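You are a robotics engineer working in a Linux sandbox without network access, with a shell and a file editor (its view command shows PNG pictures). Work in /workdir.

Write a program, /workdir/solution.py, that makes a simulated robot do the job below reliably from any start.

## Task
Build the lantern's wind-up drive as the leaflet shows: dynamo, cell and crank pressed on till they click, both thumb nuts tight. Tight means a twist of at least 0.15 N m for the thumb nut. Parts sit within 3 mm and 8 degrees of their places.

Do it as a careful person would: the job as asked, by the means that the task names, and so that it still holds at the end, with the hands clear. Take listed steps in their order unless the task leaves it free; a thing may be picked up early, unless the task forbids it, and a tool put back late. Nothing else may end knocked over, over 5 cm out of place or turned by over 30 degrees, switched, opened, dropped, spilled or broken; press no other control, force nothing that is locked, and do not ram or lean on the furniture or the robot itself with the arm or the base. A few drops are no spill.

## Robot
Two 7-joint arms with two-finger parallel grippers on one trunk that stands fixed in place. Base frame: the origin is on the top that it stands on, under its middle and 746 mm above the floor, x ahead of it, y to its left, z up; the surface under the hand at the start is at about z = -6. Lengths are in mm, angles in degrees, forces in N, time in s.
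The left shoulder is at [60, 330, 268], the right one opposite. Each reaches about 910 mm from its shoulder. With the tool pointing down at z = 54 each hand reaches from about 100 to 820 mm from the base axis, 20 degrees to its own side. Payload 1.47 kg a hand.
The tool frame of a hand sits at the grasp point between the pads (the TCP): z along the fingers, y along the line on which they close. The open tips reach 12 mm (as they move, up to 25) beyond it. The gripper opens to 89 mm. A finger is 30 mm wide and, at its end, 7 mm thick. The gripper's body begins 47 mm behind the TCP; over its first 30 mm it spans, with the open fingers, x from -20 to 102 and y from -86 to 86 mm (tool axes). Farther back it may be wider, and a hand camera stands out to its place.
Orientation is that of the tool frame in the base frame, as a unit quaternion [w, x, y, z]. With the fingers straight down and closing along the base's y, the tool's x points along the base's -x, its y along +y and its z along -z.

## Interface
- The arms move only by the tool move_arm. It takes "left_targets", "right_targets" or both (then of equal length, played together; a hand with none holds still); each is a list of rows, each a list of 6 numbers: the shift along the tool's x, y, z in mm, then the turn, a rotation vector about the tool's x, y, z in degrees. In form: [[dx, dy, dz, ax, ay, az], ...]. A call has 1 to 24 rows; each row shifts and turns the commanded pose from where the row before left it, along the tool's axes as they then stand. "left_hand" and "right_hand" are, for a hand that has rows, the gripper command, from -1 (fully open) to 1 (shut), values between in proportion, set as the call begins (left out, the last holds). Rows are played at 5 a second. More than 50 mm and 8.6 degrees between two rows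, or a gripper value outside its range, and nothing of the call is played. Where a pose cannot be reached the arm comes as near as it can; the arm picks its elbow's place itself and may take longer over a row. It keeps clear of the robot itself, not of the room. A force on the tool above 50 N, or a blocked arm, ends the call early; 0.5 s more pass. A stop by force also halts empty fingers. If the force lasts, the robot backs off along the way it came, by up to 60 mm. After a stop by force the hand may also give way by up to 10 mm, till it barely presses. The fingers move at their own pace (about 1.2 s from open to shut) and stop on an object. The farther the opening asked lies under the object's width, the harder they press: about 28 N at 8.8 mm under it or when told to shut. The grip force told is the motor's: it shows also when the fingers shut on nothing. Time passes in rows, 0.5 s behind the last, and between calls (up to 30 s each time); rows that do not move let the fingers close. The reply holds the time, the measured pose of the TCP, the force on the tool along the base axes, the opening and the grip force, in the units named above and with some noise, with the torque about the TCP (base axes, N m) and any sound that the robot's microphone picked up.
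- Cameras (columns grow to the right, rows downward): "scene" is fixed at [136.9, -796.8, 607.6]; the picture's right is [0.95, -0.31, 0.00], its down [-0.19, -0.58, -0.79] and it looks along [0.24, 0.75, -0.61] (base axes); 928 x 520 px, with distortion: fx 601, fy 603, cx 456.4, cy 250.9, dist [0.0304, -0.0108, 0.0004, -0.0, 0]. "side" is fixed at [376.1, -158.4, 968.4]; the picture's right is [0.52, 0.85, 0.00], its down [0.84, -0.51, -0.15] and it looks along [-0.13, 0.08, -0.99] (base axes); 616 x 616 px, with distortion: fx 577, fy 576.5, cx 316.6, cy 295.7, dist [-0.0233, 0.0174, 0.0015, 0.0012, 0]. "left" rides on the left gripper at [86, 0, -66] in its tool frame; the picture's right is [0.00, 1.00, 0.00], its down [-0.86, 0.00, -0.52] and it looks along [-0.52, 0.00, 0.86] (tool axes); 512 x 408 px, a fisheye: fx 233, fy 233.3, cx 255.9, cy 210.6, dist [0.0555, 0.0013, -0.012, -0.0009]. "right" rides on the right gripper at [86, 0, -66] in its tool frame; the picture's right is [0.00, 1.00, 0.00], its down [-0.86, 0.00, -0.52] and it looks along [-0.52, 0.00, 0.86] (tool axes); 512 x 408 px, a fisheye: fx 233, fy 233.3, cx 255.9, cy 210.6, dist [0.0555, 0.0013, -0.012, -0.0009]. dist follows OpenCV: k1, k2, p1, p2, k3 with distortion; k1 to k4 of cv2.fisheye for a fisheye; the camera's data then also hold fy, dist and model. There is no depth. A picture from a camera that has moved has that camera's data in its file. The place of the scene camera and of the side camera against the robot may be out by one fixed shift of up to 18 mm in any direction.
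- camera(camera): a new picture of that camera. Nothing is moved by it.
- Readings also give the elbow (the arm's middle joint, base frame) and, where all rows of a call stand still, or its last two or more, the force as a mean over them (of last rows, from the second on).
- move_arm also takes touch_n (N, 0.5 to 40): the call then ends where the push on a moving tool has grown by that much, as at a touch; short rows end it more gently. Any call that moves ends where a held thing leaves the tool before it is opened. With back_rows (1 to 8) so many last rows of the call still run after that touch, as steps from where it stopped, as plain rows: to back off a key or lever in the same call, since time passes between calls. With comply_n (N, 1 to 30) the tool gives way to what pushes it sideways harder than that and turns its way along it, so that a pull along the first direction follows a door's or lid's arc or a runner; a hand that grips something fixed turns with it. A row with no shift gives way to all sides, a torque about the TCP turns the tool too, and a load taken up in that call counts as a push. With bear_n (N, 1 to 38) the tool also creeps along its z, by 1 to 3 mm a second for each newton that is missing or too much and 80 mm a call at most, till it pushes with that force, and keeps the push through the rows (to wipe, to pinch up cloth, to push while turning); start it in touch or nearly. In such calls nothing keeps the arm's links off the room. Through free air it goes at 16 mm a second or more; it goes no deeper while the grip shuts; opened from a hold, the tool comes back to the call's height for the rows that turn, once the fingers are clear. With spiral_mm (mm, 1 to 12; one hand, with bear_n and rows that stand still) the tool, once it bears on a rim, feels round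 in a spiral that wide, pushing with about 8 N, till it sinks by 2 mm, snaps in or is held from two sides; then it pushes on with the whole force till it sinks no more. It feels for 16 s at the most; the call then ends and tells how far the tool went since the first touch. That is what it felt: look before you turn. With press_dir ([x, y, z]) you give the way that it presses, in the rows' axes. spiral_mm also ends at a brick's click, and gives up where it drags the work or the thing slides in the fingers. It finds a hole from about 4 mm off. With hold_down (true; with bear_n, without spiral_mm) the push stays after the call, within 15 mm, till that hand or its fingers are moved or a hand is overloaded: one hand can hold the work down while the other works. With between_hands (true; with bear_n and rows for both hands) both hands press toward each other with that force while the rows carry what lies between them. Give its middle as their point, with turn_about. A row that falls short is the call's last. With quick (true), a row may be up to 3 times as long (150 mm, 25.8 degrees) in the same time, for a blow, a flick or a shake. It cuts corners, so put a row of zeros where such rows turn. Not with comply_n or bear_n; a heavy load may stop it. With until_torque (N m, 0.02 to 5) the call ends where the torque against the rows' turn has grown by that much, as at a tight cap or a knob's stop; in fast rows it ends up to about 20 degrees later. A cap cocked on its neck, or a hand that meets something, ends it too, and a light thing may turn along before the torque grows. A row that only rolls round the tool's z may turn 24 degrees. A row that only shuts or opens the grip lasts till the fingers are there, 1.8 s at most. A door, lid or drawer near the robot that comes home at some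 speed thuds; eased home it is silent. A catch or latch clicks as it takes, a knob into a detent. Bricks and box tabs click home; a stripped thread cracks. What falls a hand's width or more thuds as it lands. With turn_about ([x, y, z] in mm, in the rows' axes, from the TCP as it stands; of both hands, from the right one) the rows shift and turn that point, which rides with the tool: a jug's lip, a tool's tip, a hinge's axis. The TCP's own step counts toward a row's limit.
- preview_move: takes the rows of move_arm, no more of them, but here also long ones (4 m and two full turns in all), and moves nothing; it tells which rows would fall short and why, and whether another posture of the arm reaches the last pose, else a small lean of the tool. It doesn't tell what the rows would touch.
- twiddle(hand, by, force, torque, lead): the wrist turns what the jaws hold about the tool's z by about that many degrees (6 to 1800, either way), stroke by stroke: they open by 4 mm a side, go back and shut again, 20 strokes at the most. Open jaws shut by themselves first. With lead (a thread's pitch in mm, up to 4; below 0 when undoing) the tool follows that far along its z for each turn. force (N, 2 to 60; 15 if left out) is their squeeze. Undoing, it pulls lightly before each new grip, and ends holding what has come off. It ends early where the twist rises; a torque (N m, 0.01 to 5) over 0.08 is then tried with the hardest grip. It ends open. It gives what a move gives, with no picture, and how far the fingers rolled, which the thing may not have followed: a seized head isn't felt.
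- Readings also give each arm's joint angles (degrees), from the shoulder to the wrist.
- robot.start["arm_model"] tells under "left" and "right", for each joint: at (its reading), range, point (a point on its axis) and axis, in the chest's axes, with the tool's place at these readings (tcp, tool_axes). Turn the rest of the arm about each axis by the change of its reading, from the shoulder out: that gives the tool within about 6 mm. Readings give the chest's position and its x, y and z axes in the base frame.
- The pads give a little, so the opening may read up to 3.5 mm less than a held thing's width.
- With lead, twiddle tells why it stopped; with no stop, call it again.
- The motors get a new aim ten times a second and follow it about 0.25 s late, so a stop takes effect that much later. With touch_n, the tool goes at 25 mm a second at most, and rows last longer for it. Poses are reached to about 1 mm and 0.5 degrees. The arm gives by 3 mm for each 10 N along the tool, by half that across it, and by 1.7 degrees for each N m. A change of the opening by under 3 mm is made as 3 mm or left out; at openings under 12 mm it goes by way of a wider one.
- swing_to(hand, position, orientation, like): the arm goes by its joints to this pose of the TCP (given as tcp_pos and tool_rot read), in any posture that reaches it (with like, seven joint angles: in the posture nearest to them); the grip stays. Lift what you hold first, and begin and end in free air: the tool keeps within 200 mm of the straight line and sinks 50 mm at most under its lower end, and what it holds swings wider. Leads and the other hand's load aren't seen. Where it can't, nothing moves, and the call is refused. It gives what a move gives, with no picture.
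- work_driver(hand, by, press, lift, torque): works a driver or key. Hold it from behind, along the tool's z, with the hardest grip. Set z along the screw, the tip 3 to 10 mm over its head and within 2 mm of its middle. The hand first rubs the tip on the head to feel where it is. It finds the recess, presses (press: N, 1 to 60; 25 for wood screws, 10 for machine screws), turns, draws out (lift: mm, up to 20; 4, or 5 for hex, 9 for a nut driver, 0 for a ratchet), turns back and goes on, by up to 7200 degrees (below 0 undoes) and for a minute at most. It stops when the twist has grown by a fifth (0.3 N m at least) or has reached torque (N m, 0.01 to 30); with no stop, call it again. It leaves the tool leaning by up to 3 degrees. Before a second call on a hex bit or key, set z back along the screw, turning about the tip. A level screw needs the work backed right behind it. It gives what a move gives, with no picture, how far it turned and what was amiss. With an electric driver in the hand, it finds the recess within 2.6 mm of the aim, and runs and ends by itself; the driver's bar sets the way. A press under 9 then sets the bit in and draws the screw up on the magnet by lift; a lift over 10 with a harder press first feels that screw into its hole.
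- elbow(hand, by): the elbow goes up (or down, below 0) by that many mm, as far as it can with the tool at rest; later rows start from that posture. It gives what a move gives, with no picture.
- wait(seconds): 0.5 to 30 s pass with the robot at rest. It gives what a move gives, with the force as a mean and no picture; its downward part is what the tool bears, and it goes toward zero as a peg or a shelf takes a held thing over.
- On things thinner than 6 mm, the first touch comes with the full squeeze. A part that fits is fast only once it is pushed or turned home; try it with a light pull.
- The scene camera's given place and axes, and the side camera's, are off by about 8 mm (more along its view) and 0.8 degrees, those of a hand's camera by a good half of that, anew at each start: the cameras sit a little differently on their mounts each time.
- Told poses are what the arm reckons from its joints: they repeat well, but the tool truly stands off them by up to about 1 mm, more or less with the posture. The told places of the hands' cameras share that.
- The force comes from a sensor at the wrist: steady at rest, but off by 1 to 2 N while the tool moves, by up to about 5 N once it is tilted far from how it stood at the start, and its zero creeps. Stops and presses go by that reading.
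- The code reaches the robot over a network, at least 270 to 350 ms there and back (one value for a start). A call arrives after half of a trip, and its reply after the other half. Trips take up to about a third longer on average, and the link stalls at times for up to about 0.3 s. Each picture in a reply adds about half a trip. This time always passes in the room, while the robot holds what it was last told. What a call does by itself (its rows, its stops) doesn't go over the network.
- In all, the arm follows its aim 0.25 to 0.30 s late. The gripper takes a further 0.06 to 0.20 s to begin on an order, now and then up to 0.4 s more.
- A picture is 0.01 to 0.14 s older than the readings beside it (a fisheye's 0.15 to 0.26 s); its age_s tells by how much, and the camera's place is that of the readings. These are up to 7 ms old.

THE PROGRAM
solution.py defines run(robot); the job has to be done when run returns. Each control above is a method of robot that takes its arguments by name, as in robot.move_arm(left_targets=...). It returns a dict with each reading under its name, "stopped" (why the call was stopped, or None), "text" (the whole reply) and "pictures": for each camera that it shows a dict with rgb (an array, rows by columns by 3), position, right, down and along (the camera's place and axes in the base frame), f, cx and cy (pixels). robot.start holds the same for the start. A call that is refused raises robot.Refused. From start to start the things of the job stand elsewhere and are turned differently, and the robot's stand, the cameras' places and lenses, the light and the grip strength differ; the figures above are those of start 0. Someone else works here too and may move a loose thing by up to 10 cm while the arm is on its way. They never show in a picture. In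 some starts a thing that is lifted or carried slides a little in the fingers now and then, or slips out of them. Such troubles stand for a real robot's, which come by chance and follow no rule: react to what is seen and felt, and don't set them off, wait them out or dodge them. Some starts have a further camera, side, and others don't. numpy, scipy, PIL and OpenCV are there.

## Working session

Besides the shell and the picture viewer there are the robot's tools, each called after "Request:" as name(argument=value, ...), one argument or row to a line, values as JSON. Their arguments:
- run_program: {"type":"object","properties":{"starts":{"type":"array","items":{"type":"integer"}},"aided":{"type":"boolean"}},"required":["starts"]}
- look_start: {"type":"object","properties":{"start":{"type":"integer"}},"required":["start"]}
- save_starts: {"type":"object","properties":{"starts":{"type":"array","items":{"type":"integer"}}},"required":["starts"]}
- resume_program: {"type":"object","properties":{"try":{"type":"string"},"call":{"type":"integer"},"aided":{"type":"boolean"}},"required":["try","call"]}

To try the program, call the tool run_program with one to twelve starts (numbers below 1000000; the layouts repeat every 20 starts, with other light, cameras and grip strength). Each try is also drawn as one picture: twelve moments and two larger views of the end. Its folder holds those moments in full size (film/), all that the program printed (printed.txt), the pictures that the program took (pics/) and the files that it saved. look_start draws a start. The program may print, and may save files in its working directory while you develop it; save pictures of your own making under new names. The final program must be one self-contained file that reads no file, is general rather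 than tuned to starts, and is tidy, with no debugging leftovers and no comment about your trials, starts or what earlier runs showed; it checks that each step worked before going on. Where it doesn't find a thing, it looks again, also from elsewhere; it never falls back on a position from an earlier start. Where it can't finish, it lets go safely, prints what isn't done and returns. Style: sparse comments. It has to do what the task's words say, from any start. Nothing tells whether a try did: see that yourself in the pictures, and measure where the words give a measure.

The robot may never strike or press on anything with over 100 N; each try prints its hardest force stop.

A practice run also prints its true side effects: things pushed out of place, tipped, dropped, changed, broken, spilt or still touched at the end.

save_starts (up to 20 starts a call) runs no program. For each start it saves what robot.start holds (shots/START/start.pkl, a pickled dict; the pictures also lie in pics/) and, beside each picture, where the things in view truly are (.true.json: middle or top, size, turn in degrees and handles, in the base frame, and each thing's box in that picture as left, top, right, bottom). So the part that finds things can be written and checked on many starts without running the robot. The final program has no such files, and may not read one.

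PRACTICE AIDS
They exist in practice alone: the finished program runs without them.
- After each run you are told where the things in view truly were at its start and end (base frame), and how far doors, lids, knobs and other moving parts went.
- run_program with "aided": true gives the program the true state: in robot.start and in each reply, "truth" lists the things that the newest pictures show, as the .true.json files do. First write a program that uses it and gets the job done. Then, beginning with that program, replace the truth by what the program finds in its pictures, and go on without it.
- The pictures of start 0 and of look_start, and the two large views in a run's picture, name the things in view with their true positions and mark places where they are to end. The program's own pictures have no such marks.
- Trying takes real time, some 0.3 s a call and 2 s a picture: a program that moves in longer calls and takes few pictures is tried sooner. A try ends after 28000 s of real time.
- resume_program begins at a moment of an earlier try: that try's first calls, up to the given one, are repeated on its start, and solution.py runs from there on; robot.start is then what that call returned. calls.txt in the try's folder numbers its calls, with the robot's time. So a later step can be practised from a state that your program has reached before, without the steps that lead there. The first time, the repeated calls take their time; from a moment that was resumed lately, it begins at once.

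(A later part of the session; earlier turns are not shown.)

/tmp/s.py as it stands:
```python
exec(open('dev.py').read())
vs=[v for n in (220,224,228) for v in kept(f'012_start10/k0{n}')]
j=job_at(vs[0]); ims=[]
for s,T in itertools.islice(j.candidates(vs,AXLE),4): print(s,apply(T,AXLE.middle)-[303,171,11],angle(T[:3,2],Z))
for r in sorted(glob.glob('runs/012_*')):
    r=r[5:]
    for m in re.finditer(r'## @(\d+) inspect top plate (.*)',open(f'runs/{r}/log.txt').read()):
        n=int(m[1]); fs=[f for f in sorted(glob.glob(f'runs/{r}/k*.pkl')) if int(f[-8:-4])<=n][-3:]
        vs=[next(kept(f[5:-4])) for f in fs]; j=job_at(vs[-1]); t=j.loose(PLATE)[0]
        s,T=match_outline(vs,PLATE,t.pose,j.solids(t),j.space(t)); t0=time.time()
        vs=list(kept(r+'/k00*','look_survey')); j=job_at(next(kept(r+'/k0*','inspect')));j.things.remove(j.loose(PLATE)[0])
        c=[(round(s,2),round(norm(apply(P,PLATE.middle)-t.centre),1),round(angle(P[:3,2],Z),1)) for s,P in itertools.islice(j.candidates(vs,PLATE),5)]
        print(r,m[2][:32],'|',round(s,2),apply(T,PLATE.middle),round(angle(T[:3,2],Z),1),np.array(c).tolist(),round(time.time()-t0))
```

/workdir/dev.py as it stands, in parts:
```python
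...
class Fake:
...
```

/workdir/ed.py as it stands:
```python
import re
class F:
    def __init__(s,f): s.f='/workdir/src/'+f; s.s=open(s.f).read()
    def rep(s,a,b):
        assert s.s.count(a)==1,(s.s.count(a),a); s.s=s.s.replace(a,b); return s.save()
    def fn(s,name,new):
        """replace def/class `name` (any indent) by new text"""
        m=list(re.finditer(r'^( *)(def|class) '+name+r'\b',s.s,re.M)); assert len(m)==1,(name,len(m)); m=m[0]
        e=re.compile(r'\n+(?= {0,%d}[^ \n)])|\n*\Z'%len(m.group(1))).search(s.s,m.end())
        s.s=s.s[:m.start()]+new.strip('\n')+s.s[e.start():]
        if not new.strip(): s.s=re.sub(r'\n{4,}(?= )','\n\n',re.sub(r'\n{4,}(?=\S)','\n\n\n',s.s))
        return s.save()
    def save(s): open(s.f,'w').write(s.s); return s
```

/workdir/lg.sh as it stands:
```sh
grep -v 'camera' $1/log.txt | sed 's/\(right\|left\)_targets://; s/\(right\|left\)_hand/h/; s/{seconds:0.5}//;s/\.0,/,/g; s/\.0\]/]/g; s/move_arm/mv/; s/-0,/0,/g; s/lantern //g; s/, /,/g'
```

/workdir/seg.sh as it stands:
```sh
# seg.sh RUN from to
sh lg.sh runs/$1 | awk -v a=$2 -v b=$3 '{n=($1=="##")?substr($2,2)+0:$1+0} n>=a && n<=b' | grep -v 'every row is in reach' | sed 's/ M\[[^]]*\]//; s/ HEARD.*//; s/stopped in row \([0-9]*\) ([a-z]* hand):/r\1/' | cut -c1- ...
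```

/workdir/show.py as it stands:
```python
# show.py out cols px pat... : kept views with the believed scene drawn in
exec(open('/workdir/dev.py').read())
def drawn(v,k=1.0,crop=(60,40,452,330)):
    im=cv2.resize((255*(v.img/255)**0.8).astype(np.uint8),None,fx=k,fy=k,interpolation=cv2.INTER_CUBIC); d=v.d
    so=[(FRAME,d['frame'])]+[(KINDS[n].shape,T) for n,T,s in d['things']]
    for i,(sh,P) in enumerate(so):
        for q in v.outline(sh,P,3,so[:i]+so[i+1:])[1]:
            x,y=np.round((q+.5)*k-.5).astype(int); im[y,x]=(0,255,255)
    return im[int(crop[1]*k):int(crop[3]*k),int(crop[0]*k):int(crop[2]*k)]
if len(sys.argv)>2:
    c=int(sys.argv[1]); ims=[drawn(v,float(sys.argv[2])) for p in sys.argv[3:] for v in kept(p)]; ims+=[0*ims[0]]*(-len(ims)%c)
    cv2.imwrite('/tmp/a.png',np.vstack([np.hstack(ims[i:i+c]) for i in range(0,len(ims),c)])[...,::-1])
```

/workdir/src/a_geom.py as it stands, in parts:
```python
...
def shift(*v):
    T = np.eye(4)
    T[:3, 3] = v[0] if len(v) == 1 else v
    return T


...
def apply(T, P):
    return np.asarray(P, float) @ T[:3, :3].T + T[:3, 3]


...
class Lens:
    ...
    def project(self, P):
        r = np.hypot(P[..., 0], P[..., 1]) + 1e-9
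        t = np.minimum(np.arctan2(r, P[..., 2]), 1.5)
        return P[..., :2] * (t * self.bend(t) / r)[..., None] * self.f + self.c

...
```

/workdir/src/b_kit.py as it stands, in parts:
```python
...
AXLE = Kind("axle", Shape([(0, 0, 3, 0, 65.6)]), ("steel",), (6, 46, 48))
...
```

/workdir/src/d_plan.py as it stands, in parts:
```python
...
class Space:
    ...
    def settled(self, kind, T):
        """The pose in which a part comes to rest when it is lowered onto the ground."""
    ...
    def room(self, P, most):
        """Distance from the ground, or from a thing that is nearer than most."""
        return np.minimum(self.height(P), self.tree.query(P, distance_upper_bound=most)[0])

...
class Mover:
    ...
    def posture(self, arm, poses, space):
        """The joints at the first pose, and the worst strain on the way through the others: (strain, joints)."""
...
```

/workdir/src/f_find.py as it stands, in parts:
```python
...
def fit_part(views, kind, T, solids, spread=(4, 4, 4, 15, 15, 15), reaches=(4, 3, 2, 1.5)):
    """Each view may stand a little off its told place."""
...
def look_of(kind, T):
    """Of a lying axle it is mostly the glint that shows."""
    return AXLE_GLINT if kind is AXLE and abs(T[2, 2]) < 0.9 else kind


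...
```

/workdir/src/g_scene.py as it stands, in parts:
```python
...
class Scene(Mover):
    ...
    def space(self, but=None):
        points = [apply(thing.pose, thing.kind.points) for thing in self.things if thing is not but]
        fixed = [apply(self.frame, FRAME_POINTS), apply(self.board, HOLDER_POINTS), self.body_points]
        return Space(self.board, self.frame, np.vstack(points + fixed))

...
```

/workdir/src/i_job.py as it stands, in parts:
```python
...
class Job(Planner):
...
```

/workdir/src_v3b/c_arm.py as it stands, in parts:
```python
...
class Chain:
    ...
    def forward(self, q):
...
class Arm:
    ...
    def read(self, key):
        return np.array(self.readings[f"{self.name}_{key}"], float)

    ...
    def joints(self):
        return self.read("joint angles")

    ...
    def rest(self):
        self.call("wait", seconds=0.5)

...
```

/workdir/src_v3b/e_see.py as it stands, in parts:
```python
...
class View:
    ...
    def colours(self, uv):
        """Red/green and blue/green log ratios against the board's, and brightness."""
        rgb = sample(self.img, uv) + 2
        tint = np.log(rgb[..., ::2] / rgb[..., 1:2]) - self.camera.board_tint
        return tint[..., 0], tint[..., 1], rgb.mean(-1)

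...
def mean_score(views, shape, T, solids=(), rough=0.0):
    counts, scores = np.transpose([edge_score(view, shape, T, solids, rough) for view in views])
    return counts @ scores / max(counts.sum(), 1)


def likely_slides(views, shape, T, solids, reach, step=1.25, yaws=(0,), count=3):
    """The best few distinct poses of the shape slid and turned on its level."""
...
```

```bash
cd /workdir && cat > /tmp/e.py <<'EOF'
from ed import F
f=F('f_find.py')
f.fn('match_outline','''
def match_outline(views, kind, T, solids, space):
    """The pose near T of a bare steel part: (score, pose)."""
    def agreement(T, hiding=()):
        return mean_score(views, look.shape, T, [*solids, *hiding], look.rough)

    def best_fit(T, play, rest=lambda kind, T: T):
        guesses = T, *likely_slides(views, look.shape, T, solids, 10, yaws=(0,) if look is AXLE else np.linspace(-7, 7, 15))
        return max((rest(kind, fit_part(views, look, guess, solids, (3, 3, play, play, play, 3))) for guess in guesses),
                   key=agreement)

    look = look_of(kind, T)
    if look is AXLE:
        T = best_fit(T, 1)
        return agreement(T), T
    # Shadows blur the height, so a pose on the ground is preferred; edges that run on past the ends are not the part's.
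    free, T = best_fit(T, 4), best_fit(space.settled(kind, T), 0.01, space.settled)
    if agreement(free) > agreement(T) + 0.15 and abs(space.room(apply(free, kind.points), 9).min()) < 3:
        T = free
    onward = 25 * T[:3, 2 if kind.round else 0]
    return agreement(T) - max(agreement(shift(way) @ T, [(kind.shape, T)]) for way in (onward, -onward)), T
''')
EOF
python3 - < /tmp/e.py; python3 - < /tmp/s.py
```

```text
0.37717292533861235 [-2.75  1.05 -1.11] 97.80230064285385
0.3917672889254751 [-0.55  1.09 -0.89] 98.19434095693853
0.3963214248450595 [-0.05  1.16 -0.83] 81.80557925582046
0.030649746462742544 [59.08 29.97 -4.55] 91.32949587661417
012_start11 0.57 [221.31,-21.25,16.77] 1.12  | 0.49 [221.4  -21.1   16.44] 0.0 [[0.08, 182.6, 13.5], [0.22, 1.8, 0.0], [0.34, 105.2, 174.7], [0.27, 179.8, 179.2], [0.27, 179.8, 179.2]] 21
012_start12 0.73 [225.32,-76.74,17.64] 0.53  | 0.66 [225.34 -76.69  17.34] 0.0 [[0.41, 0.3, 0.0], [0.18, 176.8, 175.2], [0.2, 180.3, 174.0], [0.34, 105.7, 174.7], [0.42, 0.3, 0.0]] 20
012_start15 0.50 [200.67,-38.51,20.49] 0.78  | 0.43 [200.72 -38.38  19.84] 0.0 [[0.38, 110.7, 166.2], [0.06, 186.7, 29.5], [0.15, 181.7, 174.4], [0.33, 1.0, 0.0], [0.06, 186.7, 29.6]] 24
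012_start16 0.76 [239.64,4.88,14.05] 0.64 [0 | 0.62 [239.66   4.96  13.64] 0.0 [[0.38, 0.9, 0.0], [0.52, 1.4, 3.4], [0.21, 177.3, 174.7], [0.54, 0.4, 0.0], [0.24, 255.9, 162.7]] 25
012_start17 0.54 [202.60,-20.73,18.99] 0.64  | 0.5 [202.66 -20.71  18.44] 0.0 [[0.28, 181.2, 122.0], [0.4, 0.7, 0.0], [0.17, 176.0, 175.2], [0.46, 0.7, 0.0], [0.06, 10.9, 24.2]] 24
012_start19 0.66 [255.63,-117.65,24.01] 0.85 | 0.53 [ 255.7  -117.67   23.54] 0.0 [[0.13, 176.8, 0.0], [0.15, 179.9, 174.0], [0.53, 0.2, 0.0], [0.49, 0.3, 0.0], [0.28, 106.2, 174.7]] 23
012_start6 0.68 [269.25,-73.48,23.25] 0.77  | 0.59 [269.27 -73.46  23.14] 0.0 [[0.21, 177.1, 180.0], [0.14, 176.5, 4.8], [0.14, 176.6, 175.3], [0.42, 0.4, 0.0], [0.21, 176.5, 175.2]] 22
012_start7 0.69 [226.34,-132.84,19.64] 0.95 | 0.58 [ 226.31 -132.89   19.34] 0.0 [[0.15, 178.0, 4.8], [0.32, 0.8, 0.0], [0.22, 179.0, 175.2], [0.22, 179.0, 175.2], [0.02, 224.4, 46.3]] 23
012_start8 0.73 [257.23,0.17,16.13] 0.37 [0 | 0.61 [257.27   0.29  15.34] 0.0 [[0.23, 179.5, 180.0], [0.17, 204.3, 16.2], [0.43, 1.1, 0.0], [0.13, 169.0, 5.7], [0.42, 2.8, 1.9]] 22
012_start9 0.63 [234.63,-100.58,16.83] 1.19 | 0.52 [ 234.69 -100.59   16.24] 0.0 [[0.03, 198.7, 123.6], [0.38, 1.4, 0.0], [0.16, 179.8, 174.0], [0.33, 1.0, 0.0], [0.38, 1.3, 0.0]] 24
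```

```bash
cd /workdir && cat > /tmp/e.py <<'EOF'
from ed import F
f=F('f_find.py')
f.rep('''    # Shadows blur the height, so a pose on the ground is preferred; edges that run on past the ends are not the part's.
''','''    # Shadows blur the height, so a pose on the ground is preferred.
''')
f.rep('''    onward = 25 * T[:3, 2 if kind.round else 0]
    return agreement(T) - max(agreement(shift(way) @ T, [(kind.shape, T)]) for way in (onward, -onward)), T
''','''    # Edges that run on past the ends, or have red between them, are the frame's or the board's.
    onward, P = 25 * T[:3, 2 if kind.round else 0], apply(T, look.points[::5])
    beyond = max(agreement(shift(way) @ T, [(kind.shape, T)]) for way in (onward, -onward))
    red = np.mean([view.colours(view.project(P))[0] > 0.45 for view in views])
    return agreement(T) - beyond - 0.6 * red, T
''')
EOF
python3 - < /tmp/e.py; python3 - < /tmp/s.py; for r in 012_start8 012_start15 012_start19 012_start6; do grep -n 'TROUBLE' runs/$r/log.txt; done
```

```text
0.36866228704074 [-2.75  1.05 -1.11] 97.80230064285385
0.37474601232973037 [-0.55  1.09 -0.89] 98.19434095693853
0.38355546739825097 [-0.05  1.16 -0.83] 81.80557925582046
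-0.4672225939627893 [59.08 29.97 -4.55] 91.32949587661417
012_start11 0.57 [221.31,-21.25,16.77] 1.12  | 0.49 [221.4  -21.1   16.44] 0.0 [[-0.23, 182.6, 13.5], [0.22, 1.8, 0.0], [-0.14, 105.2, 174.7], [-0.03, 179.8, 179.2], [-0.04, 179.8, 179.2]] 20
012_start12 0.73 [225.32,-76.74,17.64] 0.53  | 0.66 [225.34 -76.69  17.34] 0.0 [[0.41, 0.3, 0.0], [-0.16, 176.8, 175.2], [-0.03, 180.3, 174.0], [-0.16, 105.7, 174.7], [0.42, 0.3, 0.0]] 20
012_start15 0.50 [200.67,-38.51,20.49] 0.78  | 0.43 [200.72 -38.38  19.84] 0.0 [[-0.03, 110.7, 166.2], [-0.19, 186.7, 29.5], [-0.13, 181.7, 174.4], [0.33, 1.0, 0.0], [-0.19, 186.7, 29.6]] 23
012_start16 0.76 [239.64,4.88,14.05] 0.64 [0 | 0.62 [239.66   4.96  13.64] 0.0 [[0.38, 0.9, 0.0], [0.52, 1.4, 3.4], [-0.16, 177.3, 174.7], [0.54, 0.4, 0.0], [0.24, 255.9, 162.7]] 22
012_start17 0.54 [202.60,-20.73,18.99] 0.64  | 0.5 [202.66 -20.71  18.44] 0.0 [[-0.06, 181.2, 122.0], [0.4, 0.7, 0.0], [-0.19, 176.0, 175.2], [0.46, 0.7, 0.0], [0.06, 10.9, 24.2]] 20
012_start19 0.66 [255.63,-117.65,24.01] 0.85 | 0.53 [ 255.7  -117.67   23.54] 0.0 [[-0.22, 176.8, 0.0], [-0.12, 179.9, 174.0], [0.53, 0.2, 0.0], [0.49, 0.3, 0.0], [-0.16, 106.2, 174.7]] 17
012_start6 0.68 [269.25,-73.48,23.25] 0.77  | 0.59 [269.27 -73.46  23.14] 0.0 [[-0.11, 177.1, 180.0], [-0.22, 176.5, 4.8], [-0.23, 176.6, 175.3], [0.42, 0.4, 0.0], [-0.13, 176.5, 175.2]] 17
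012_start7 0.69 [226.34,-132.84,19.64] 0.95 | 0.58 [ 226.31 -132.89   19.34] 0.0 [[-0.18, 178.0, 4.8], [0.32, 0.8, 0.0], [-0.1, 179.0, 175.2], [-0.1, 179.0, 175.2], [0.02, 224.4, 46.3]] 18
012_start8 0.73 [257.23,0.17,16.13] 0.37 [0 | 0.61 [257.27   0.29  15.34] 0.0 [[-0.07, 179.5, 180.0], [0.09, 204.3, 16.2], [0.43, 1.1, 0.0], [-0.37, 169.0, 5.7], [0.42, 2.8, 1.9]] 17
012_start9 0.63 [234.63,-100.58,16.83] 1.19 | 0.52 [ 234.69 -100.59   16.24] 0.0 [[-0.03, 198.7, 123.6], [0.38, 1.4, 0.0], [-0.13, 179.8, 174.0], [0.33, 1.0, 0.0], [0.38, 1.3, 0.0]] 18
168:## @139 TROUBLE the cell has moved
190:## @158 TROUBLE the cell is not where it was
409:## @335 TROUBLE the axle does not sit in its place
611:## @497 TROUBLE no free way for the left arm
279:## @234 TROUBLE the right camera cannot get there
589:## @481 TROUBLE no free way for the right arm
638:## @525 TROUBLE no free way for the right arm
801:## @658 TROUBLE a thumb nut is not tight
109:## @92 TROUBLE no free way for the left arm
326:## @273 TROUBLE no free way for the left arm
480:## @399 TROUBLE the yellow gear is not where it was
710:## @578 TROUBLE the left camera cannot get there
813:## @664 TROUBLE the crank does not sit in its place
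```

```bash
cd /workdir && head -c 600 runs/012_start19/calls.txt; echo; sh seg.sh 012_start19 82 104 190; sh seg.sh 012_start8 488 503 190; sh seg.sh 012_start15 228 240 190;  sh seg.sh 012_start6 570 583 190
```

```text
1 0.6 s preview_move
2 5.9 s move_arm
3 6.4 s preview_move
4 9.8 s move_arm
5 10.1 s camera
6 10.8 s preview_move
7 13.0 s move_arm
8 13.4 s camera
9 14.1 s preview_move
10 16.3 s move_arm
11 16.7 s camera
12 17.4 s preview_move
13 21.7 s move_arm
14 22.2 s camera
15 22.9 s preview_move
16 26.1 s move_arm
17 26.5 s camera
18 28.3 s preview_move
19 30.4 s move_arm
20 30.8 s camera
21 31.5 s preview_move
22 33.7 s move_arm
23 34.0 s camera
24 34.8 s preview_move
25 37.1 s move_arm
26 37.5 s camera
27 38.2 s preview_move
28 40.3 s move_arm
29 40.7 s camera
30 43.2 s move_arm
31 43.8 s preview_mov
83 l mv {[-63.8,12.4,0.8,0.4,-0.1,29.5]} t180.2 p[385.8,272.2,66.5] F[-0.2,-0.4,0.2] o30.1 g0.1 
## @84 inspect dynamo 0.50 [333.34,193.18,12.71] 89.63 [-0.01,0.23,-1.13] -1.06
85 l mv {[0,0,0,0,0,0],h:0.05} t191.7 p[385.6,272.1,66.4] F[-0.4,-0.2,0] o41.9 g0.1 
87 l mv {[87.5,-12.3,30.1,26.8,41.7,-66.6]} t196.4 p[335,201.5,66] F[-0.6,-0.7,-0.4] o41.9 g0.1 
## @88 plan dynamo left False [1.03,0.66,0.60] lean 45.00 32.64 left 12.36
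## @88 pregrasp dynamo 142 0.54 [-0.12,0.14,0.00]
89 l mv {touch_n:5,[-5.3,1.4,5.1,0,-0.1,0.1]} t198.4 p[334.1,202,59.1] F[-0.3,-0.4,-0.1] o41.9 g0.1 
90 l mv {touch_n:5,[-20.7,0.5,21.1,0,-0.1,0.1]} t200.5 p[332.8,201.9,29.2] F[-0.5,-0.6,-0.1] o41.9 g0.1 
91 l mv {[0,0,0,0,0,0],h:1.0} t202.1 p[332.8,202.1,29.2] F[-0.5,-0.5,0.5] o27.6 g27.3 
## @92 TROUBLE no free way for the left arm
93 l wait  t211.4 p[332.8,202.1,29.2] F[-0.4,-0.5,0.3] o27.6 g27.4 
95 l mv {[120,-0.1,-120,0,0,0]} t215.7 p[332.8,202.1,199.5] F[-0.4,-0.7,-0.9] o27.6 g27.7 
96 l elbow {by:200} t217.2 p[332.9,201.9,199] F[-0.7,-0.4,-0.6] o27.6 g27.9 q[18,-34,-22,159,39,61,-114] left hand out of reach,approached as far as the arm can: row 1
98 l mv {[-93.2,0.6,94.4,0,0,0]} t219.8 p[333.3,202.2,66.5] F[-0.8,-1,-0.5] o27.6 g28.0 
99 l mv {touch_n:4,[-20.6,0.6,20.8,-0.2,0.1,-0.2]} t221.9 p[332.2,201.1,37.1] F[-0.6,-1.1,-1.1] o27.6 g28.3 
100 l mv {touch_n:4,[-6.3,-0.6,4.9,0.2,-0.1,0.1]} t224.3 p[333.1,202.9,29.7] F[-0.9,-0.6,-1.1] o27.6 g28.1 
101 l mv {[0,0,0,0,0,0],h:0.05} t225.8 p[333.1,202.8,29.7] F[-1,-0.6,-0.3] o41.5 g0.1 
102 l mv {[36.8,0,-36.8,0,0,0]} t227.7 p[333,202.6,81.7] F[-0.6,-0.4,0] o41.5 g0.0 
104 l mv {[82.9,0.3,-82.9,0,0,0]} t231.0 p[332.9,202.9,198.8] F[-0.5,-0.6,-0.1] o41.5 g0.0 
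488 l mv {[10.5,-10.5,23.5,0.5,-0.3,-57.5]} t965.7 p[166.9,84.2,57.5] F[1,1.2,-0.6] o58.0 g0.0 
## @489 inspect thumb nut 1.00 [219.82,50.92,5.22] 6.20 [0.86,1.04,-0.26] -1.98
490 l mv {[0,0,0,0,0,0],h:0.16} t970.4 p[166.9,83.9,57.7] F[0.7,1.1,-0.7] o37.2 g0.0 
492 l mv {[37.5,57.5,10.6,-1.3,1.1,-31.2]} t973.1 p[220.1,52.3,46.8] F[1,1.1,-0.3] o37.2 g0.0 
## @493 plan thumb nut left True [0.00,0.33,1.39] lean 0.00 0.00 left 0.00
## @493 pregrasp thumb nut 102 0.55 [-0.22,0.09,0.00]
494 l mv {touch_n:5,[-1.3,0.6,7,-0.1,0,-0.3]} t974.9 p[219,50.2,39.3] F[1.3,1.1,-0.6] o37.2 g0.1 
495 l mv {touch_n:5,[1,-0.1,11.6,0,-0.1,0.3]} t976.3 p[219.9,51.6,28.2] F[1.2,1.4,-0.7] o37.2 g0.1 
496 l mv {[0,0,0,0,0,0],h:1.0} t978.0 p[219.9,51.3,28.3] F[1.2,1.1,-0.5] o24.1 g28.5 
## @497 TROUBLE no free way for the left arm
498 l wait  t984.5 p[219.9,51.3,28.3] F[1.1,1.2,-0.5] o24.1 g27.5 
500 l mv {[0.3,0.1,-162.1,0,0,0]} t988.5 p[219.5,52.2,190.7] F[1,1,-1] o24.1 g28.1 
501 l elbow {by:200} t990.1 p[220.1,51.4,189.7] F[0.7,1.1,-1.1] o24.1 g28.1 q[31,-30,27,149,15,60,93] left hand out of reach,approached as far as the arm can: row 1
503 l mv {[0.6,-0.5,142,0,0,-0]} t992.6 p[219.6,51.8,48.2] F[0.6,1,-1.3] o24.1 g27.9 
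229 r mv {[-312.6,-77.6,9.2,13.4,-8.6,39.2]} t518.0 p[444,-248.8,136.6] F[-0.2,0.1,0.5] o45.2 g0.1 
230 r mv {[-372.7,-105.6,-51.2,2.9,17.9,60.4]} t522.1 p[289.2,-560.1,269.4] F[-0.2,0.4,-0.1] o45.2 g0.0 
232 l mv {[381.2,148.5,282.7,-4,-29.8,55]} t528.6 p[266.1,139.3,90.3] F[-0.6,-0.5,-0.5] o30.8 g0.1 
233 l mv {[1.6,2.7,-1.2,0.4,0.3,0.4]} t529.7 p[262.6,138.8,91.2] F[-0.7,-0.3,-0.7] o30.8 g0.1 
236 l mv {[-0.2,-0.4,-104.1,0,0,0]} t549.8 p[262.8,138.7,195.6] F[-0.5,-0.5,-0.5] o30.8 g0.1 
237 l elbow {by:200} t551.2 p[263,139,195.3] F[-0.5,-0.6,-0.4] o30.8 g0.0 q[175,50,-139,153,32,72,-91] left hand out of reach,approached as far as the arm can: row 1
239 r elbow {by:200} t552.9 p[289.8,-560.5,269] F[0,0.2,0.1] o45.2 g0.1 q[-172,42,139,136,-26,79,-64] right hand out of reach,approached as far as the arm can: row 1
240 l mv {[0,0,0,0,0,0],h:-1.0} t555.0 p[262.8,139,195.2] F[-0.6,-0.4,-0.4] o88.7 g0.1 
570 l mv {[1.1,-0.7,-1.8,0.3,0,0.2]} t1328.5 p[290.1,559.7,270.9] F[-0.1,-0.2,-0.6] o25.3 g0.1 
572 r mv {[237.1,-113.2,189.8,0.1,2.5,-30.1]} t1332.7 p[322.6,-316.3,72.5] F[-0.3,-0.4,-0.7] o33.6 g0.0 
573 r mv {[1.4,1.3,-0.9,-0.2,0.1,0.3]} t1333.7 p[325,-315,73] F[-0.7,0,-0.7] o33.6 g0.1 
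576 r mv {[55,28.5,-0.8,-2.2,2.5,-89.9]} t1338.4 p[320.5,-254.4,72.9] F[-0.8,0.1,-0.8] o33.6 g0.0 
578 l mv {[0,0,0,0,0,0],h:0.32} t1344.2 p[290,559.7,270.6] F[-0.3,-0.1,-0.6] o30.4 g0.1 
581 r mv {[-0.6,-0.4,-125,0,0,0]} t1352.3 p[320.4,-254.2,198.5] F[-0.7,-0.1,-0.6] o33.6 g0.1 
582 r elbow {by:200} t1354.0 p[321.2,-254.4,198.6] F[-0.6,-0.3,-0.5] o33.6 g0.0 q[30,-40,-13,156,-10,64,-140] right hand out of reach,approached as far as the arm can: row 1
583 r mv {[0,0,0,0,0,0],h:-1.0} t1355.9 p[321.2,-254.4,198.8] F[-0.6,-0.3,-0.4] o88.3 g0.0 
```

```bash
cd /workdir && cat > /tmp/s.py <<'EOF'
exec(open('dev.py').read())
j=Job(Fake(15))
c=j.arms['left'].chain; print(c.low,c.high)
for n in range(20):
    j=Job(Fake(n))
    print(n,*[(a.joints.round().astype(int).tolist(),int(a.chain.posture(a.pose)[6]),int(a.chain.forward(a.chain.posture(a.pose))[1][3,2]-a.read('elbow')[2])) for a in j.arms.values()])
EOF
python3 - < /tmp/s.py; grep -h ' q\[' runs/012_*/log.txt | grep -o 'q\[.*\]' | sort | uniq | head -40 | tr '\n' ' '; grep -h 'preview_move' runs/012_*/log.txt | grep -v 'every row is in reach' | sed 's/.*\]} *//; s/[0-9.-]\+/N/g' | cut -c1-150 | sort | uniq -c | sort -rn | head
```

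```text
[-175. -116. -175.   -3. -175.  -95. -175.] [175. 118. 175. 181. 175. 178. 175.]
0 ([25, -2, 7, 113, 0, 70, -149], -148, 0) ([66, -25, -38, 126, -16, 75, -146], -160, 11)
1 ([50, -27, -15, 123, -7, 83, -143], -149, 2) ([88, -42, -50, 121, -31, 89, -133], -162, 50)
2 ([-53, -37, 35, 132, 21, 80, 153], 173, 22) ([22, 8, 18, 102, -3, 71, -139], -141, 0)
3 ([20, 2, 8, 94, 0, 84, -151], -151, 0) ([63, -36, -38, 132, -22, 79, -145], -166, 23)
4 ([50, -16, -24, 120, -6, 75, -151], -156, 1) ([66, -19, -38, 124, -12, 71, -146], -156, 5)
5 ([44, -23, -10, 125, -4, 78, -144], -147, 0) ([73, -38, -53, 125, -31, 82, -149], -176, 44)
6 ([73, -27, -47, 123, -20, 77, -146], -164, 17) ([58, -23, -20, 118, -8, 84, -140], -147, 2)
7 ([41, -7, -12, 118, -1, 69, -150], -151, 0) ([65, -28, -39, 131, -18, 72, -145], -161, 13)
8 ([88, -55, -57, 123, -44, 93, -137], -177, 101) ([8, 5, 30, 107, -2, 69, -142], -143, 0)
9 ([73, -22, -44, 125, -16, 72, -144], -157, 11) ([61, -36, -24, 127, -14, 86, -138], -153, 10)
10 ([-49, -36, 29, 134, 17, 79, 152], 168, 14) ([45, 7, 6, 90, -1, 84, -129], -129, 0)
11 ([70, -32, -41, 124, -21, 82, -143], -162, 21) ([54, -19, -16, 119, -5, 80, -140], -145, 1)
12 ([73, -26, -45, 128, -19, 71, -143], -159, 14) ([62, -29, -24, 124, -11, 83, -138], -149, 7)
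13 ([-54, -21, 29, 124, 10, 75, 151], 160, 4) ([32, 10, 9, 100, -2, 69, -138], -139, 0)
14 ([-69, -15, 51, 118, 12, 72, 156], 166, 6) ([29, 3, 7, 107, 0, 70, -144], -144, 0)
15 ([90, -40, -65, 124, -37, 78, -140], -170, 59) ([54, -19, -15, 116, -5, 82, -140], -144, 0)
16 ([82, -46, -44, 121, -30, 95, -135], -167, 54) ([28, 1, 6, 114, 0, 66, -146], -146, 0)
17 ([67, -43, -37, 124, -24, 93, -143], -169, 35) ([66, -17, -38, 123, -11, 71, -146], -155, 5)
18 ([64, -33, -27, 126, -14, 84, -137], -151, 10) ([56, -23, -19, 120, -7, 82, -140], -147, 3)
19 ([48, -13, -20, 118, -5, 74, -151], -154, 0) ([61, -32, -24, 126, -13, 84, -138], -151, 9)
q[-110,42,160,156,-15,65,-75] q[-115,40,164,156,-12,64,72] q[-117,40,166,156,-10,64,71] q[-119,39,168,155,-9,64,-80] q[-14,-33,-25,137,-14,74,-76] q[-14,-33,-26,137,-14,74,-77] q[-15,-32,-24,137,-13,74,-77] q[-16,-32,-23,137,-13,74,-78] q[-16,-33,-23,137,-13,74,-78] q[-16,-33,-24,138,-13,74,-77] q[-16,-33,-24,138,-13,74,-78] q[-17,-33,-22,137,-12,74,-78] q[-17,-33,-23,137,-13,74,-78] q[-172,42,139,136,-26,79,-64] q[-18,-33,-22,137,-12,74,-78] q[-18,-33,-22,138,-12,74,-78] q[-20,-32,-20,138,-11,73,-79] q[-22,-32,-18,138,-10,73,-80] q[-22,-32,-19,137,-11,73,-80] q[-22,-32,-19,138,-10,73,-80] q[-22,-32,-19,138,-11,73,-80] q[-23,-32,-18,137,-10,74,-80] q[-23,-32,-18,138,-10,73,-80] q[-23,-32,-18,138,-10,73,-81] q[-24,-32,-18,138,-10,73,-80] q[-24,-32,-18,138,-9,73,-81] q[-26,-31,-16,138,-9,72,-82] q[-28,-30,-14,137,-7,73,-83] q[-28,-31,-14,138,-7,73,-83] q[-29,-30,-13,138,-7,72,-84] q[-29,-31,-13,138,-7,73,-84] q[-29,-31,-14,138,-7,73,-83] q[-30,-31,-12,138,-6,72,-84] q[-31,-30,-11,138,-6,72,-84] q[-31,-30,-11,138,-6,73,-84] q[-32,-30,-11,138,-6,72,-84] q[-32,-30,-11,138,-6,73,-85] q[-34,-30,-10,138,-5,72,-86] q[-34,-30,-9,138,-5,72,-85] q[-35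,-30,-8,137,-4,73,-86] 
```

```bash
cd /workdir && grep -n 'TROUBLE\|plan yellow' runs/012_start9/log.txt; n=$(grep 'plan yellow' runs/012_start9/log.txt | grep True | head -1 | sed 's/## @\([0-9]*\).*/\1/'); sh lg.sh runs/012_start9 | awk -v a=$n -v b=$((n+32)) '{n=($1=="##")?substr($2,2)+0:$1+0} n>=a && n<=b' | grep -v 'every row' | sed 's/stopped in row \([0-9]*\) ([a-z]* hand):/r\1/' | cut -c1-200
```

```text
375:## @304 plan yellow gear left True [0.00,1.60,0.00] lean 0.00 0.00 left 0.00
403:## @323 TROUBLE the yellow gear does not sit in its place
423:## @340 TROUBLE the yellow gear is not where it was
456:## @369 plan yellow gear left False [0.20,2.01,1.33] lean 10.00 60.39 left 61.93
478:## @388 TROUBLE the yellow gear is not where it was
512:## @418 plan yellow gear left True [0.00,0.14,0.00] lean 0.00 0.00 left 0.00
## @304 plan yellow gear left True [0.00,1.60,0.00] lean 0.00 0.00 left 0.00
## @304 pregrasp yellow gear 232 0.51 [0.55,0.15,-0.00]
305 l mv {touch_n:5,[-0.5,0.9,8.1,-0.1,-0.3,0.1]} t561.9 p[152.8,93.2,47.3] F[0.3,-0.5,0.1] M[0.07,0.04,-0.01] o62.8 g0.1 
306 l mv {touch_n:5,[0,-0.3,21,0.1,0.1,0.1]} t563.8 p[152,93.5,26.2] F[0.4,-0.4,0.1] M[0.06,0.06,-0.01] o62.8 g0.0 
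307 l mv {[0,0,0,0,0,0],h:1.0} t566.2 p[151.8,93.7,25.9] F[0.6,-0.5,-0.1] M[0.07,0.07,0] o48.8 g27.8 
310 l mv {[-46.3,256.1,-85,-1.3,-0.9,-51.5]} t570.5 p[364,-36.2,107.8] F[0.5,-0.7,0] M[0.1,0.07,-0.01] o48.8 g28.3 
311 l wait  t571.8 p[363.7,-36.4,107.8] F[0.4,-0.6,-0.1] M[0.08,0.06,-0.01] o48.8 g28.1 
## @312 frame 0.45 [1.37,4.10] -0.25
313 l mv {touch_n:3.5,[-1.4,5.3,1,0.1,0.1,0]} t574.1 p[368.9,-37.5,106.6] F[0.4,-0.5,-0.3] M[0.07,0.06,-0.01] o48.8 g27.6 
314 l mv {touch_n:3.5,[0.2,0.2,3.7,0.1,0.1,0]} t575.4 p[368.8,-37.5,102.4] F[0.4,-0.4,-0.1] M[0.06,0.07,0] o48.8 g28.1 
315 l mv {touch_n:3.5,[0.2,0.4,2,-0.3,-0.3,0.2]} t576.5 p[369.3,-37.3,101.6] F[0.5,-0.5,-0.2] M[0.07,0.08,0] o48.8 g27.7 
316 l mv {touch_n:3.5,[0.1,-0.2,6.6,0.1,0.1,0]} t578.7 p[369.1,-36.8,94.9] F[0.4,-0.4,-0.3] M[0.06,0.05,0] o48.8 g27.8 
## @316 entry [-0.37,0.06,39.45] [-0.14,-0.09,0.00]
317 l mv {touch_n:5,[0,0,40.5,0,0,0]} t580.4 p[369.8,-37.8,90] F[0.7,-0.5,0.7] M[0.05,0.06,0.01] o48.8 g27.8 r4 TOUCH
## @317 down [0.80,0.60,34.55] [-0.39,-0.02,0.00]
318 l mv {bear_n:8,[0,0,0,0,0,0]} t582.4 p[370.6,-38.4,90] F[0.6,0.3,8.1] M[-0.06,0.04,0] o48.8 g27.8 
319 l mv {[0,0,-3.2,0,0,0]} t583.5 p[370.3,-37.5,89.8] F[0.8,-1.1,2.4] M[0,0.04,0] o48.8 g27.9 
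## @319 push [0.53,1.24,34.35] [-0.29,-0.26,-0.41]
320 l mv {touch_n:5,[0.2,-0.1,35.4,0,0,0]} t584.8 p[370,-37.7,89.8] F[0.7,-0.6,0.8] M[0.02,0.05,0] o48.8 g27.8 r2 TOUCH
## @320 down [0.66,0.82,34.35] [-0.22,-0.02,-0.48]
321 l mv {[0,0,0,0,0,0],h:-0.31} t586.2 p[369.5,-36.7,89.7] F[0.4,-0.5,0.1] M[0.07,0.05,-0.01] o58.4 g0.2 
322 l mv {[-0.2,0,-67,0,0,0]} t588.3 p[369.6,-36.8,157.8] F[0.3,-0.3,-0.3] M[0.04,0.04,0] o58.4 g0.2 
## @323 frame 0.38 [0.06,-0.11] 0.07
## @323 seated yellow gear [200,0.12] [0.01,-0.00,1.66] 135.00
## @323 TROUBLE the yellow gear does not sit in its place
325 l mv {[0.1,0.2,-34.3,0,0,0]} t591.2 p[369.9,-37.1,191.6] F[0.4,-0.5,-0.3] M[0.07,0.05,0] o58.4 g0.2 
327 l mv {[0,0,0,0,0,0],h:-1.0} t593.4 p[369.7,-37.4,191.4] F[0.4,-0.5,-0.2] M[0.07,0.05,0] o88.4 g0.1 
329 l mv {[-91.2,101,17.6,0.6,0.1,30]} t595.8 p[463.5,-138.1,172.7] F[0.4,-0.4,-0.1] M[0.06,0.05,0] o88.4 g0.1 
## @330 frame 0.43 [0.52,-0.81] 0.06
332 l mv {[29.4,-120.2,79.7,0,0,-0.3]} t600.1 p[365.4,-61,94.4] F[0.4,-0.6,-0.1] M[0.09,0.07,0] o88.4 g0.1 
335 l mv {[-62.4,-0.9,0.3,0.3,0.2,59.8]} t604.3 p[315.1,-102.5,94.5] F[0.4,-0.5,-0.3] M[0.07,0.06,-0.01] o88.4 g0.1 
```

```bash
cd /workdir && cat nt.sh; sh nt.sh 012_start16 100 330 | cut -c1-3000; echo; grep -B3 -A6 'not tight' runs/012_start15/log.txt | grep '^##'; grep twists runs/012_*/log.txt | sed 's/runs.012_//; s/.log.txt:## //' | cut -c1-110
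```

```text
# notes only: nt.sh RUN from to
sh seg.sh $1 $2 $3 200 | grep '##\|REFUSED' | grep -v "${4:-pregrasp}" | sed 's/^## //; s/\(\.[0-9]\)0\b/\1/g' | tr '\n' ';'; echo
@102 entry [-0.07,0.1,2.06] [-0.02,-0.09,0.19];@103 down [-0.17,0.1,0.46] [-0.02,-0.09,0.19];@106 frame 0.54 [0.12,-0.09] -0.08;@106 seated dynamo [63,0.42] [-0.0,0.01,-0.94] 60.0;@112 press 16 1.0 [];@114 press 27 -0.0 [snap];@117 frame 0.52 [-0.59,0.1] -0.08;@117 seated dynamo [92,0.4] [-0.01,0.02,-1.84] 60.0;@126 inspect cell 0.89 [467.76,-43.22,7.02] 91.34 [0.45,1.23,-1.9] -1.49;@131 plan cell right False [1.4,1.79,1.59] lean 0.0 64.89 left 25.11;@152 inspect cell 0.53 [339.42,-157.63,13.2] 106.17 [5.36,-11.87,-5.33] 0.88;@156 plan cell right False [0.18,0.29,0.41] lean 33.0 40.83 left 0.0;@177 inspect cell 0.78 [334.74,-146.65,15.63] 178.94 [-0.33,-0.4,-5.01] -0.64;@180 plan cell right False [3.24,2.68,0.23] lean 57.0 31.94 left 90.0;@202 inspect cell 0.98 [335.96,-145.09,7.76] 91.23 [0.56,0.68,-8.88] -0.74;@206 plan cell right False [2.21,1.59,0.11] lean 57.0 33.0 left 0.0;@227 inspect cell 0.71 [334.96,-146.56,16.49] 0.95 [0.27,-0.49,-0.67] 0.2;@230 plan cell right True [0.0,0.0,0.42] lean 0.0 0.0 left 0.0;@238 frame 0.58 [-0.22,0.47] 0.18;@242 entry [0.21,0.38,5.74] [-0.34,-0.0,-0.41];@243 down [0.11,0.38,1.74] [-0.34,-0.0,-0.41];@246 frame 0.58 [0.05,0.12] -0.15;@246 seated cell [118,0.46] [-0.0,-0.0,1.82] 135.0;@246 TROUBLE the cell does not come upright;@255 frame 0.51 [0.19,-0.66] -0.09;@261 press 16 0.3 [snap];@264 frame 0.59 [-0.11,0.67] 0.07;@264 seated cell [116,0.41] [-0.0,-0.0,1.03] 135.0;@280 inspect axle 0.74 [244.79,154.32,31.86] 0.28 [1.57,0.25,-0.98] -1.0;@284 plan axle left True [0.0,0.42,0.0] lean 0.0 0.0 left 0.0;@292 frame 0.6 [0.09,1.12] -0.01;@296 entry [-0.39,0.24,20.41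] [0.22,0.08,-0.16];@297 down [0.0,0.45,-0.59] [0.22,0.08,-0.16];@300 frame 0.55 [0.03,0.16] 0.02;@300 seated axle [66,0.66] [-0.0,-0.01,-0.31] -15.0;@311 inspect axle 0.7 [245.97,199.75,32.61] 0.28 [1.48,0.7,-0.23] -0.24;@315 plan axle left True [2.0,0.09,0.02] lean 10.0 10.0 left 0.0;@323 frame 0.5 [0.58,-1.06] -0.08;@327 entry [-0.22,0.45,31.91] [-0.15,-0.11,-0.17];@329 push [0.22,0.1,15.81] [-0.26,-0.06,-0.16];@330 down [0.46,0.18,0.01] [-0.21,0.04,-0.15];

## @658 frame 0.39 [0.21,-0.16] -0.40
## @658 seated thumb nut [62,0.52] [0.03,0.00,-0.68] 0.00
## @658 TROUBLE a thumb nut is not tight
start11@549 twists 0.00 [0.00,0.11,0.08,0.03,0.13,0.22,0.27]
start11@602 twists -0.02 [0.00,0.28,0.23]
start12@485 twists 0.02 [0.00,0.16,0.14,0.08,0.00,0.13,0.21,0.31]
start12@565 twists 0.02 [0.00,0.16,0.16,0.21,0.26]
start15@597 twists -0.01 [0.00,0.14,0.21,0.21]
start15@655 twists 0.01 [0.00,0.06,0.16,0.08,0.05,0.15,0.15,0.24]
start15@681 twists 0.01 [0.00,0.23,0.24]
start16@562 twists 0.03 [0.00,0.09,0.22,0.22]
start16@649 twists 0.01 [0.00,0.08,0.02,0.08,0.17,0.23,0.27]
start17@497 twists 0.00 [0.00,0.12,0.19,0.17,0.14,0.10,0.03,0.12]
start17@600 twists 0.00 [0.00,0.11,0.04,0.15,0.18,0.22,0.27]
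start19@593 twists -0.02 [0.00,0.10,0.11,0.07,0.06,0.15,0.18,0.24]
start19@675 twists -0.03 [0.00,0.08,0.14,0.09,0.05,0.07,0.19,0.24]
start6@467 twists -0.01 [0.00,0.14,0.13,0.10,0.06,0.16,0.24,0.23]
start6@532 twists 0.01 [0.00,0.10,0.17,0.16,0.12,0.06,0.09,0.18]
start7@516 twists 0.00 [0.00,0.16,0.27,0.24]
start7@579 twists 0.01 [0.00,0.23,0.17,0.07,0.09,-0.01,0.07,0.14]
start8@577 twists 0.02 [0.00,0.05,0.06,0.16,0.18,0.20,0.20]
start8@631 twists 0.03 [0.00,0.13,0.21,0.22]
start9@591 twists 0.02 [0.00,0.08,0.08,0.04,0.11,0.16,0.19,0.21]
start9@660 twists 0.02 [0.00,0.00,0.09,0.04,0.08,0.08,0.20,0.26]
```

```bash
cd /workdir && for r in 6 16 7 12 8; do grep -B3 -A0 'does not sit' runs/012_start$r/log.txt | grep '^##' | tr '\n' ';'; grep -A60 'does not sit' runs/012_start$r/log.txt | grep 'inspect' | head -1; done; L=""; for r in 6 16 7 12 8; do n=$(grep 'does not sit' runs/012_start$r/log.txt | head -1 | sed 's/## @\([0-9]*\).*/\1/'); L="$L 012_start$r/k0$n"; done; python3 show.py 3 1.6 $L 012_start9/k0312
```

```text
## @664 frame 0.51 [-0.31,1.60] 0.13;## @664 seated crank [198,0.14] [0.01,-0.46,0.97] 2.37;## @664 TROUBLE the crank does not sit in its place;## @682 inspect crank 0.74 [408.32,-111.44,101.89] 3.91 [-1.87,-2.11,-2.74] 71.80
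## @717 frame 0.49 [-0.07,2.07] 0.04;## @717 seated crank [197,0.19] [0.01,-1.10,-0.64] 2.13;## @717 TROUBLE the crank does not sit in its place;## @734 inspect crank 0.69 [375.51,-35.38,92.28] 2.70 [-0.88,-2.52,-1.23] 72.03
## @474 frame 0.43 [7.89,1.33] -0.09;## @474 seated thumb nut [101,0.15] [-0.00,0.00,5.59] 120.00;## @474 TROUBLE the thumb nut does not sit in its place;## @493 inspect thumb nut 0.96 [374.37,-27.74,82.13] 5.07 [-1.37,7.89,-0.31] 64.75
## @530 frame 0.41 [4.04,1.40] 0.18;## @530 seated thumb nut [101,0.16] [-0.00,-0.00,1.21] 0.00;## @530 TROUBLE the thumb nut does not sit in its place;## @548 inspect thumb nut 0.95 [357.01,-155.87,74.92] 4.95 [-2.50,3.04,-1.12] 59.57
## @335 frame 0.44 [0.27,0.27] 0.16;## @335 seated axle [42,0.19] [-0.00,-0.00,0.56] 30.00;## @335 TROUBLE the axle does not sit in its place;## @352 inspect axle 0.34 [395.59,-26.39,39.85] 0.07 [0.17,0.24,-0.14] 0.41
```

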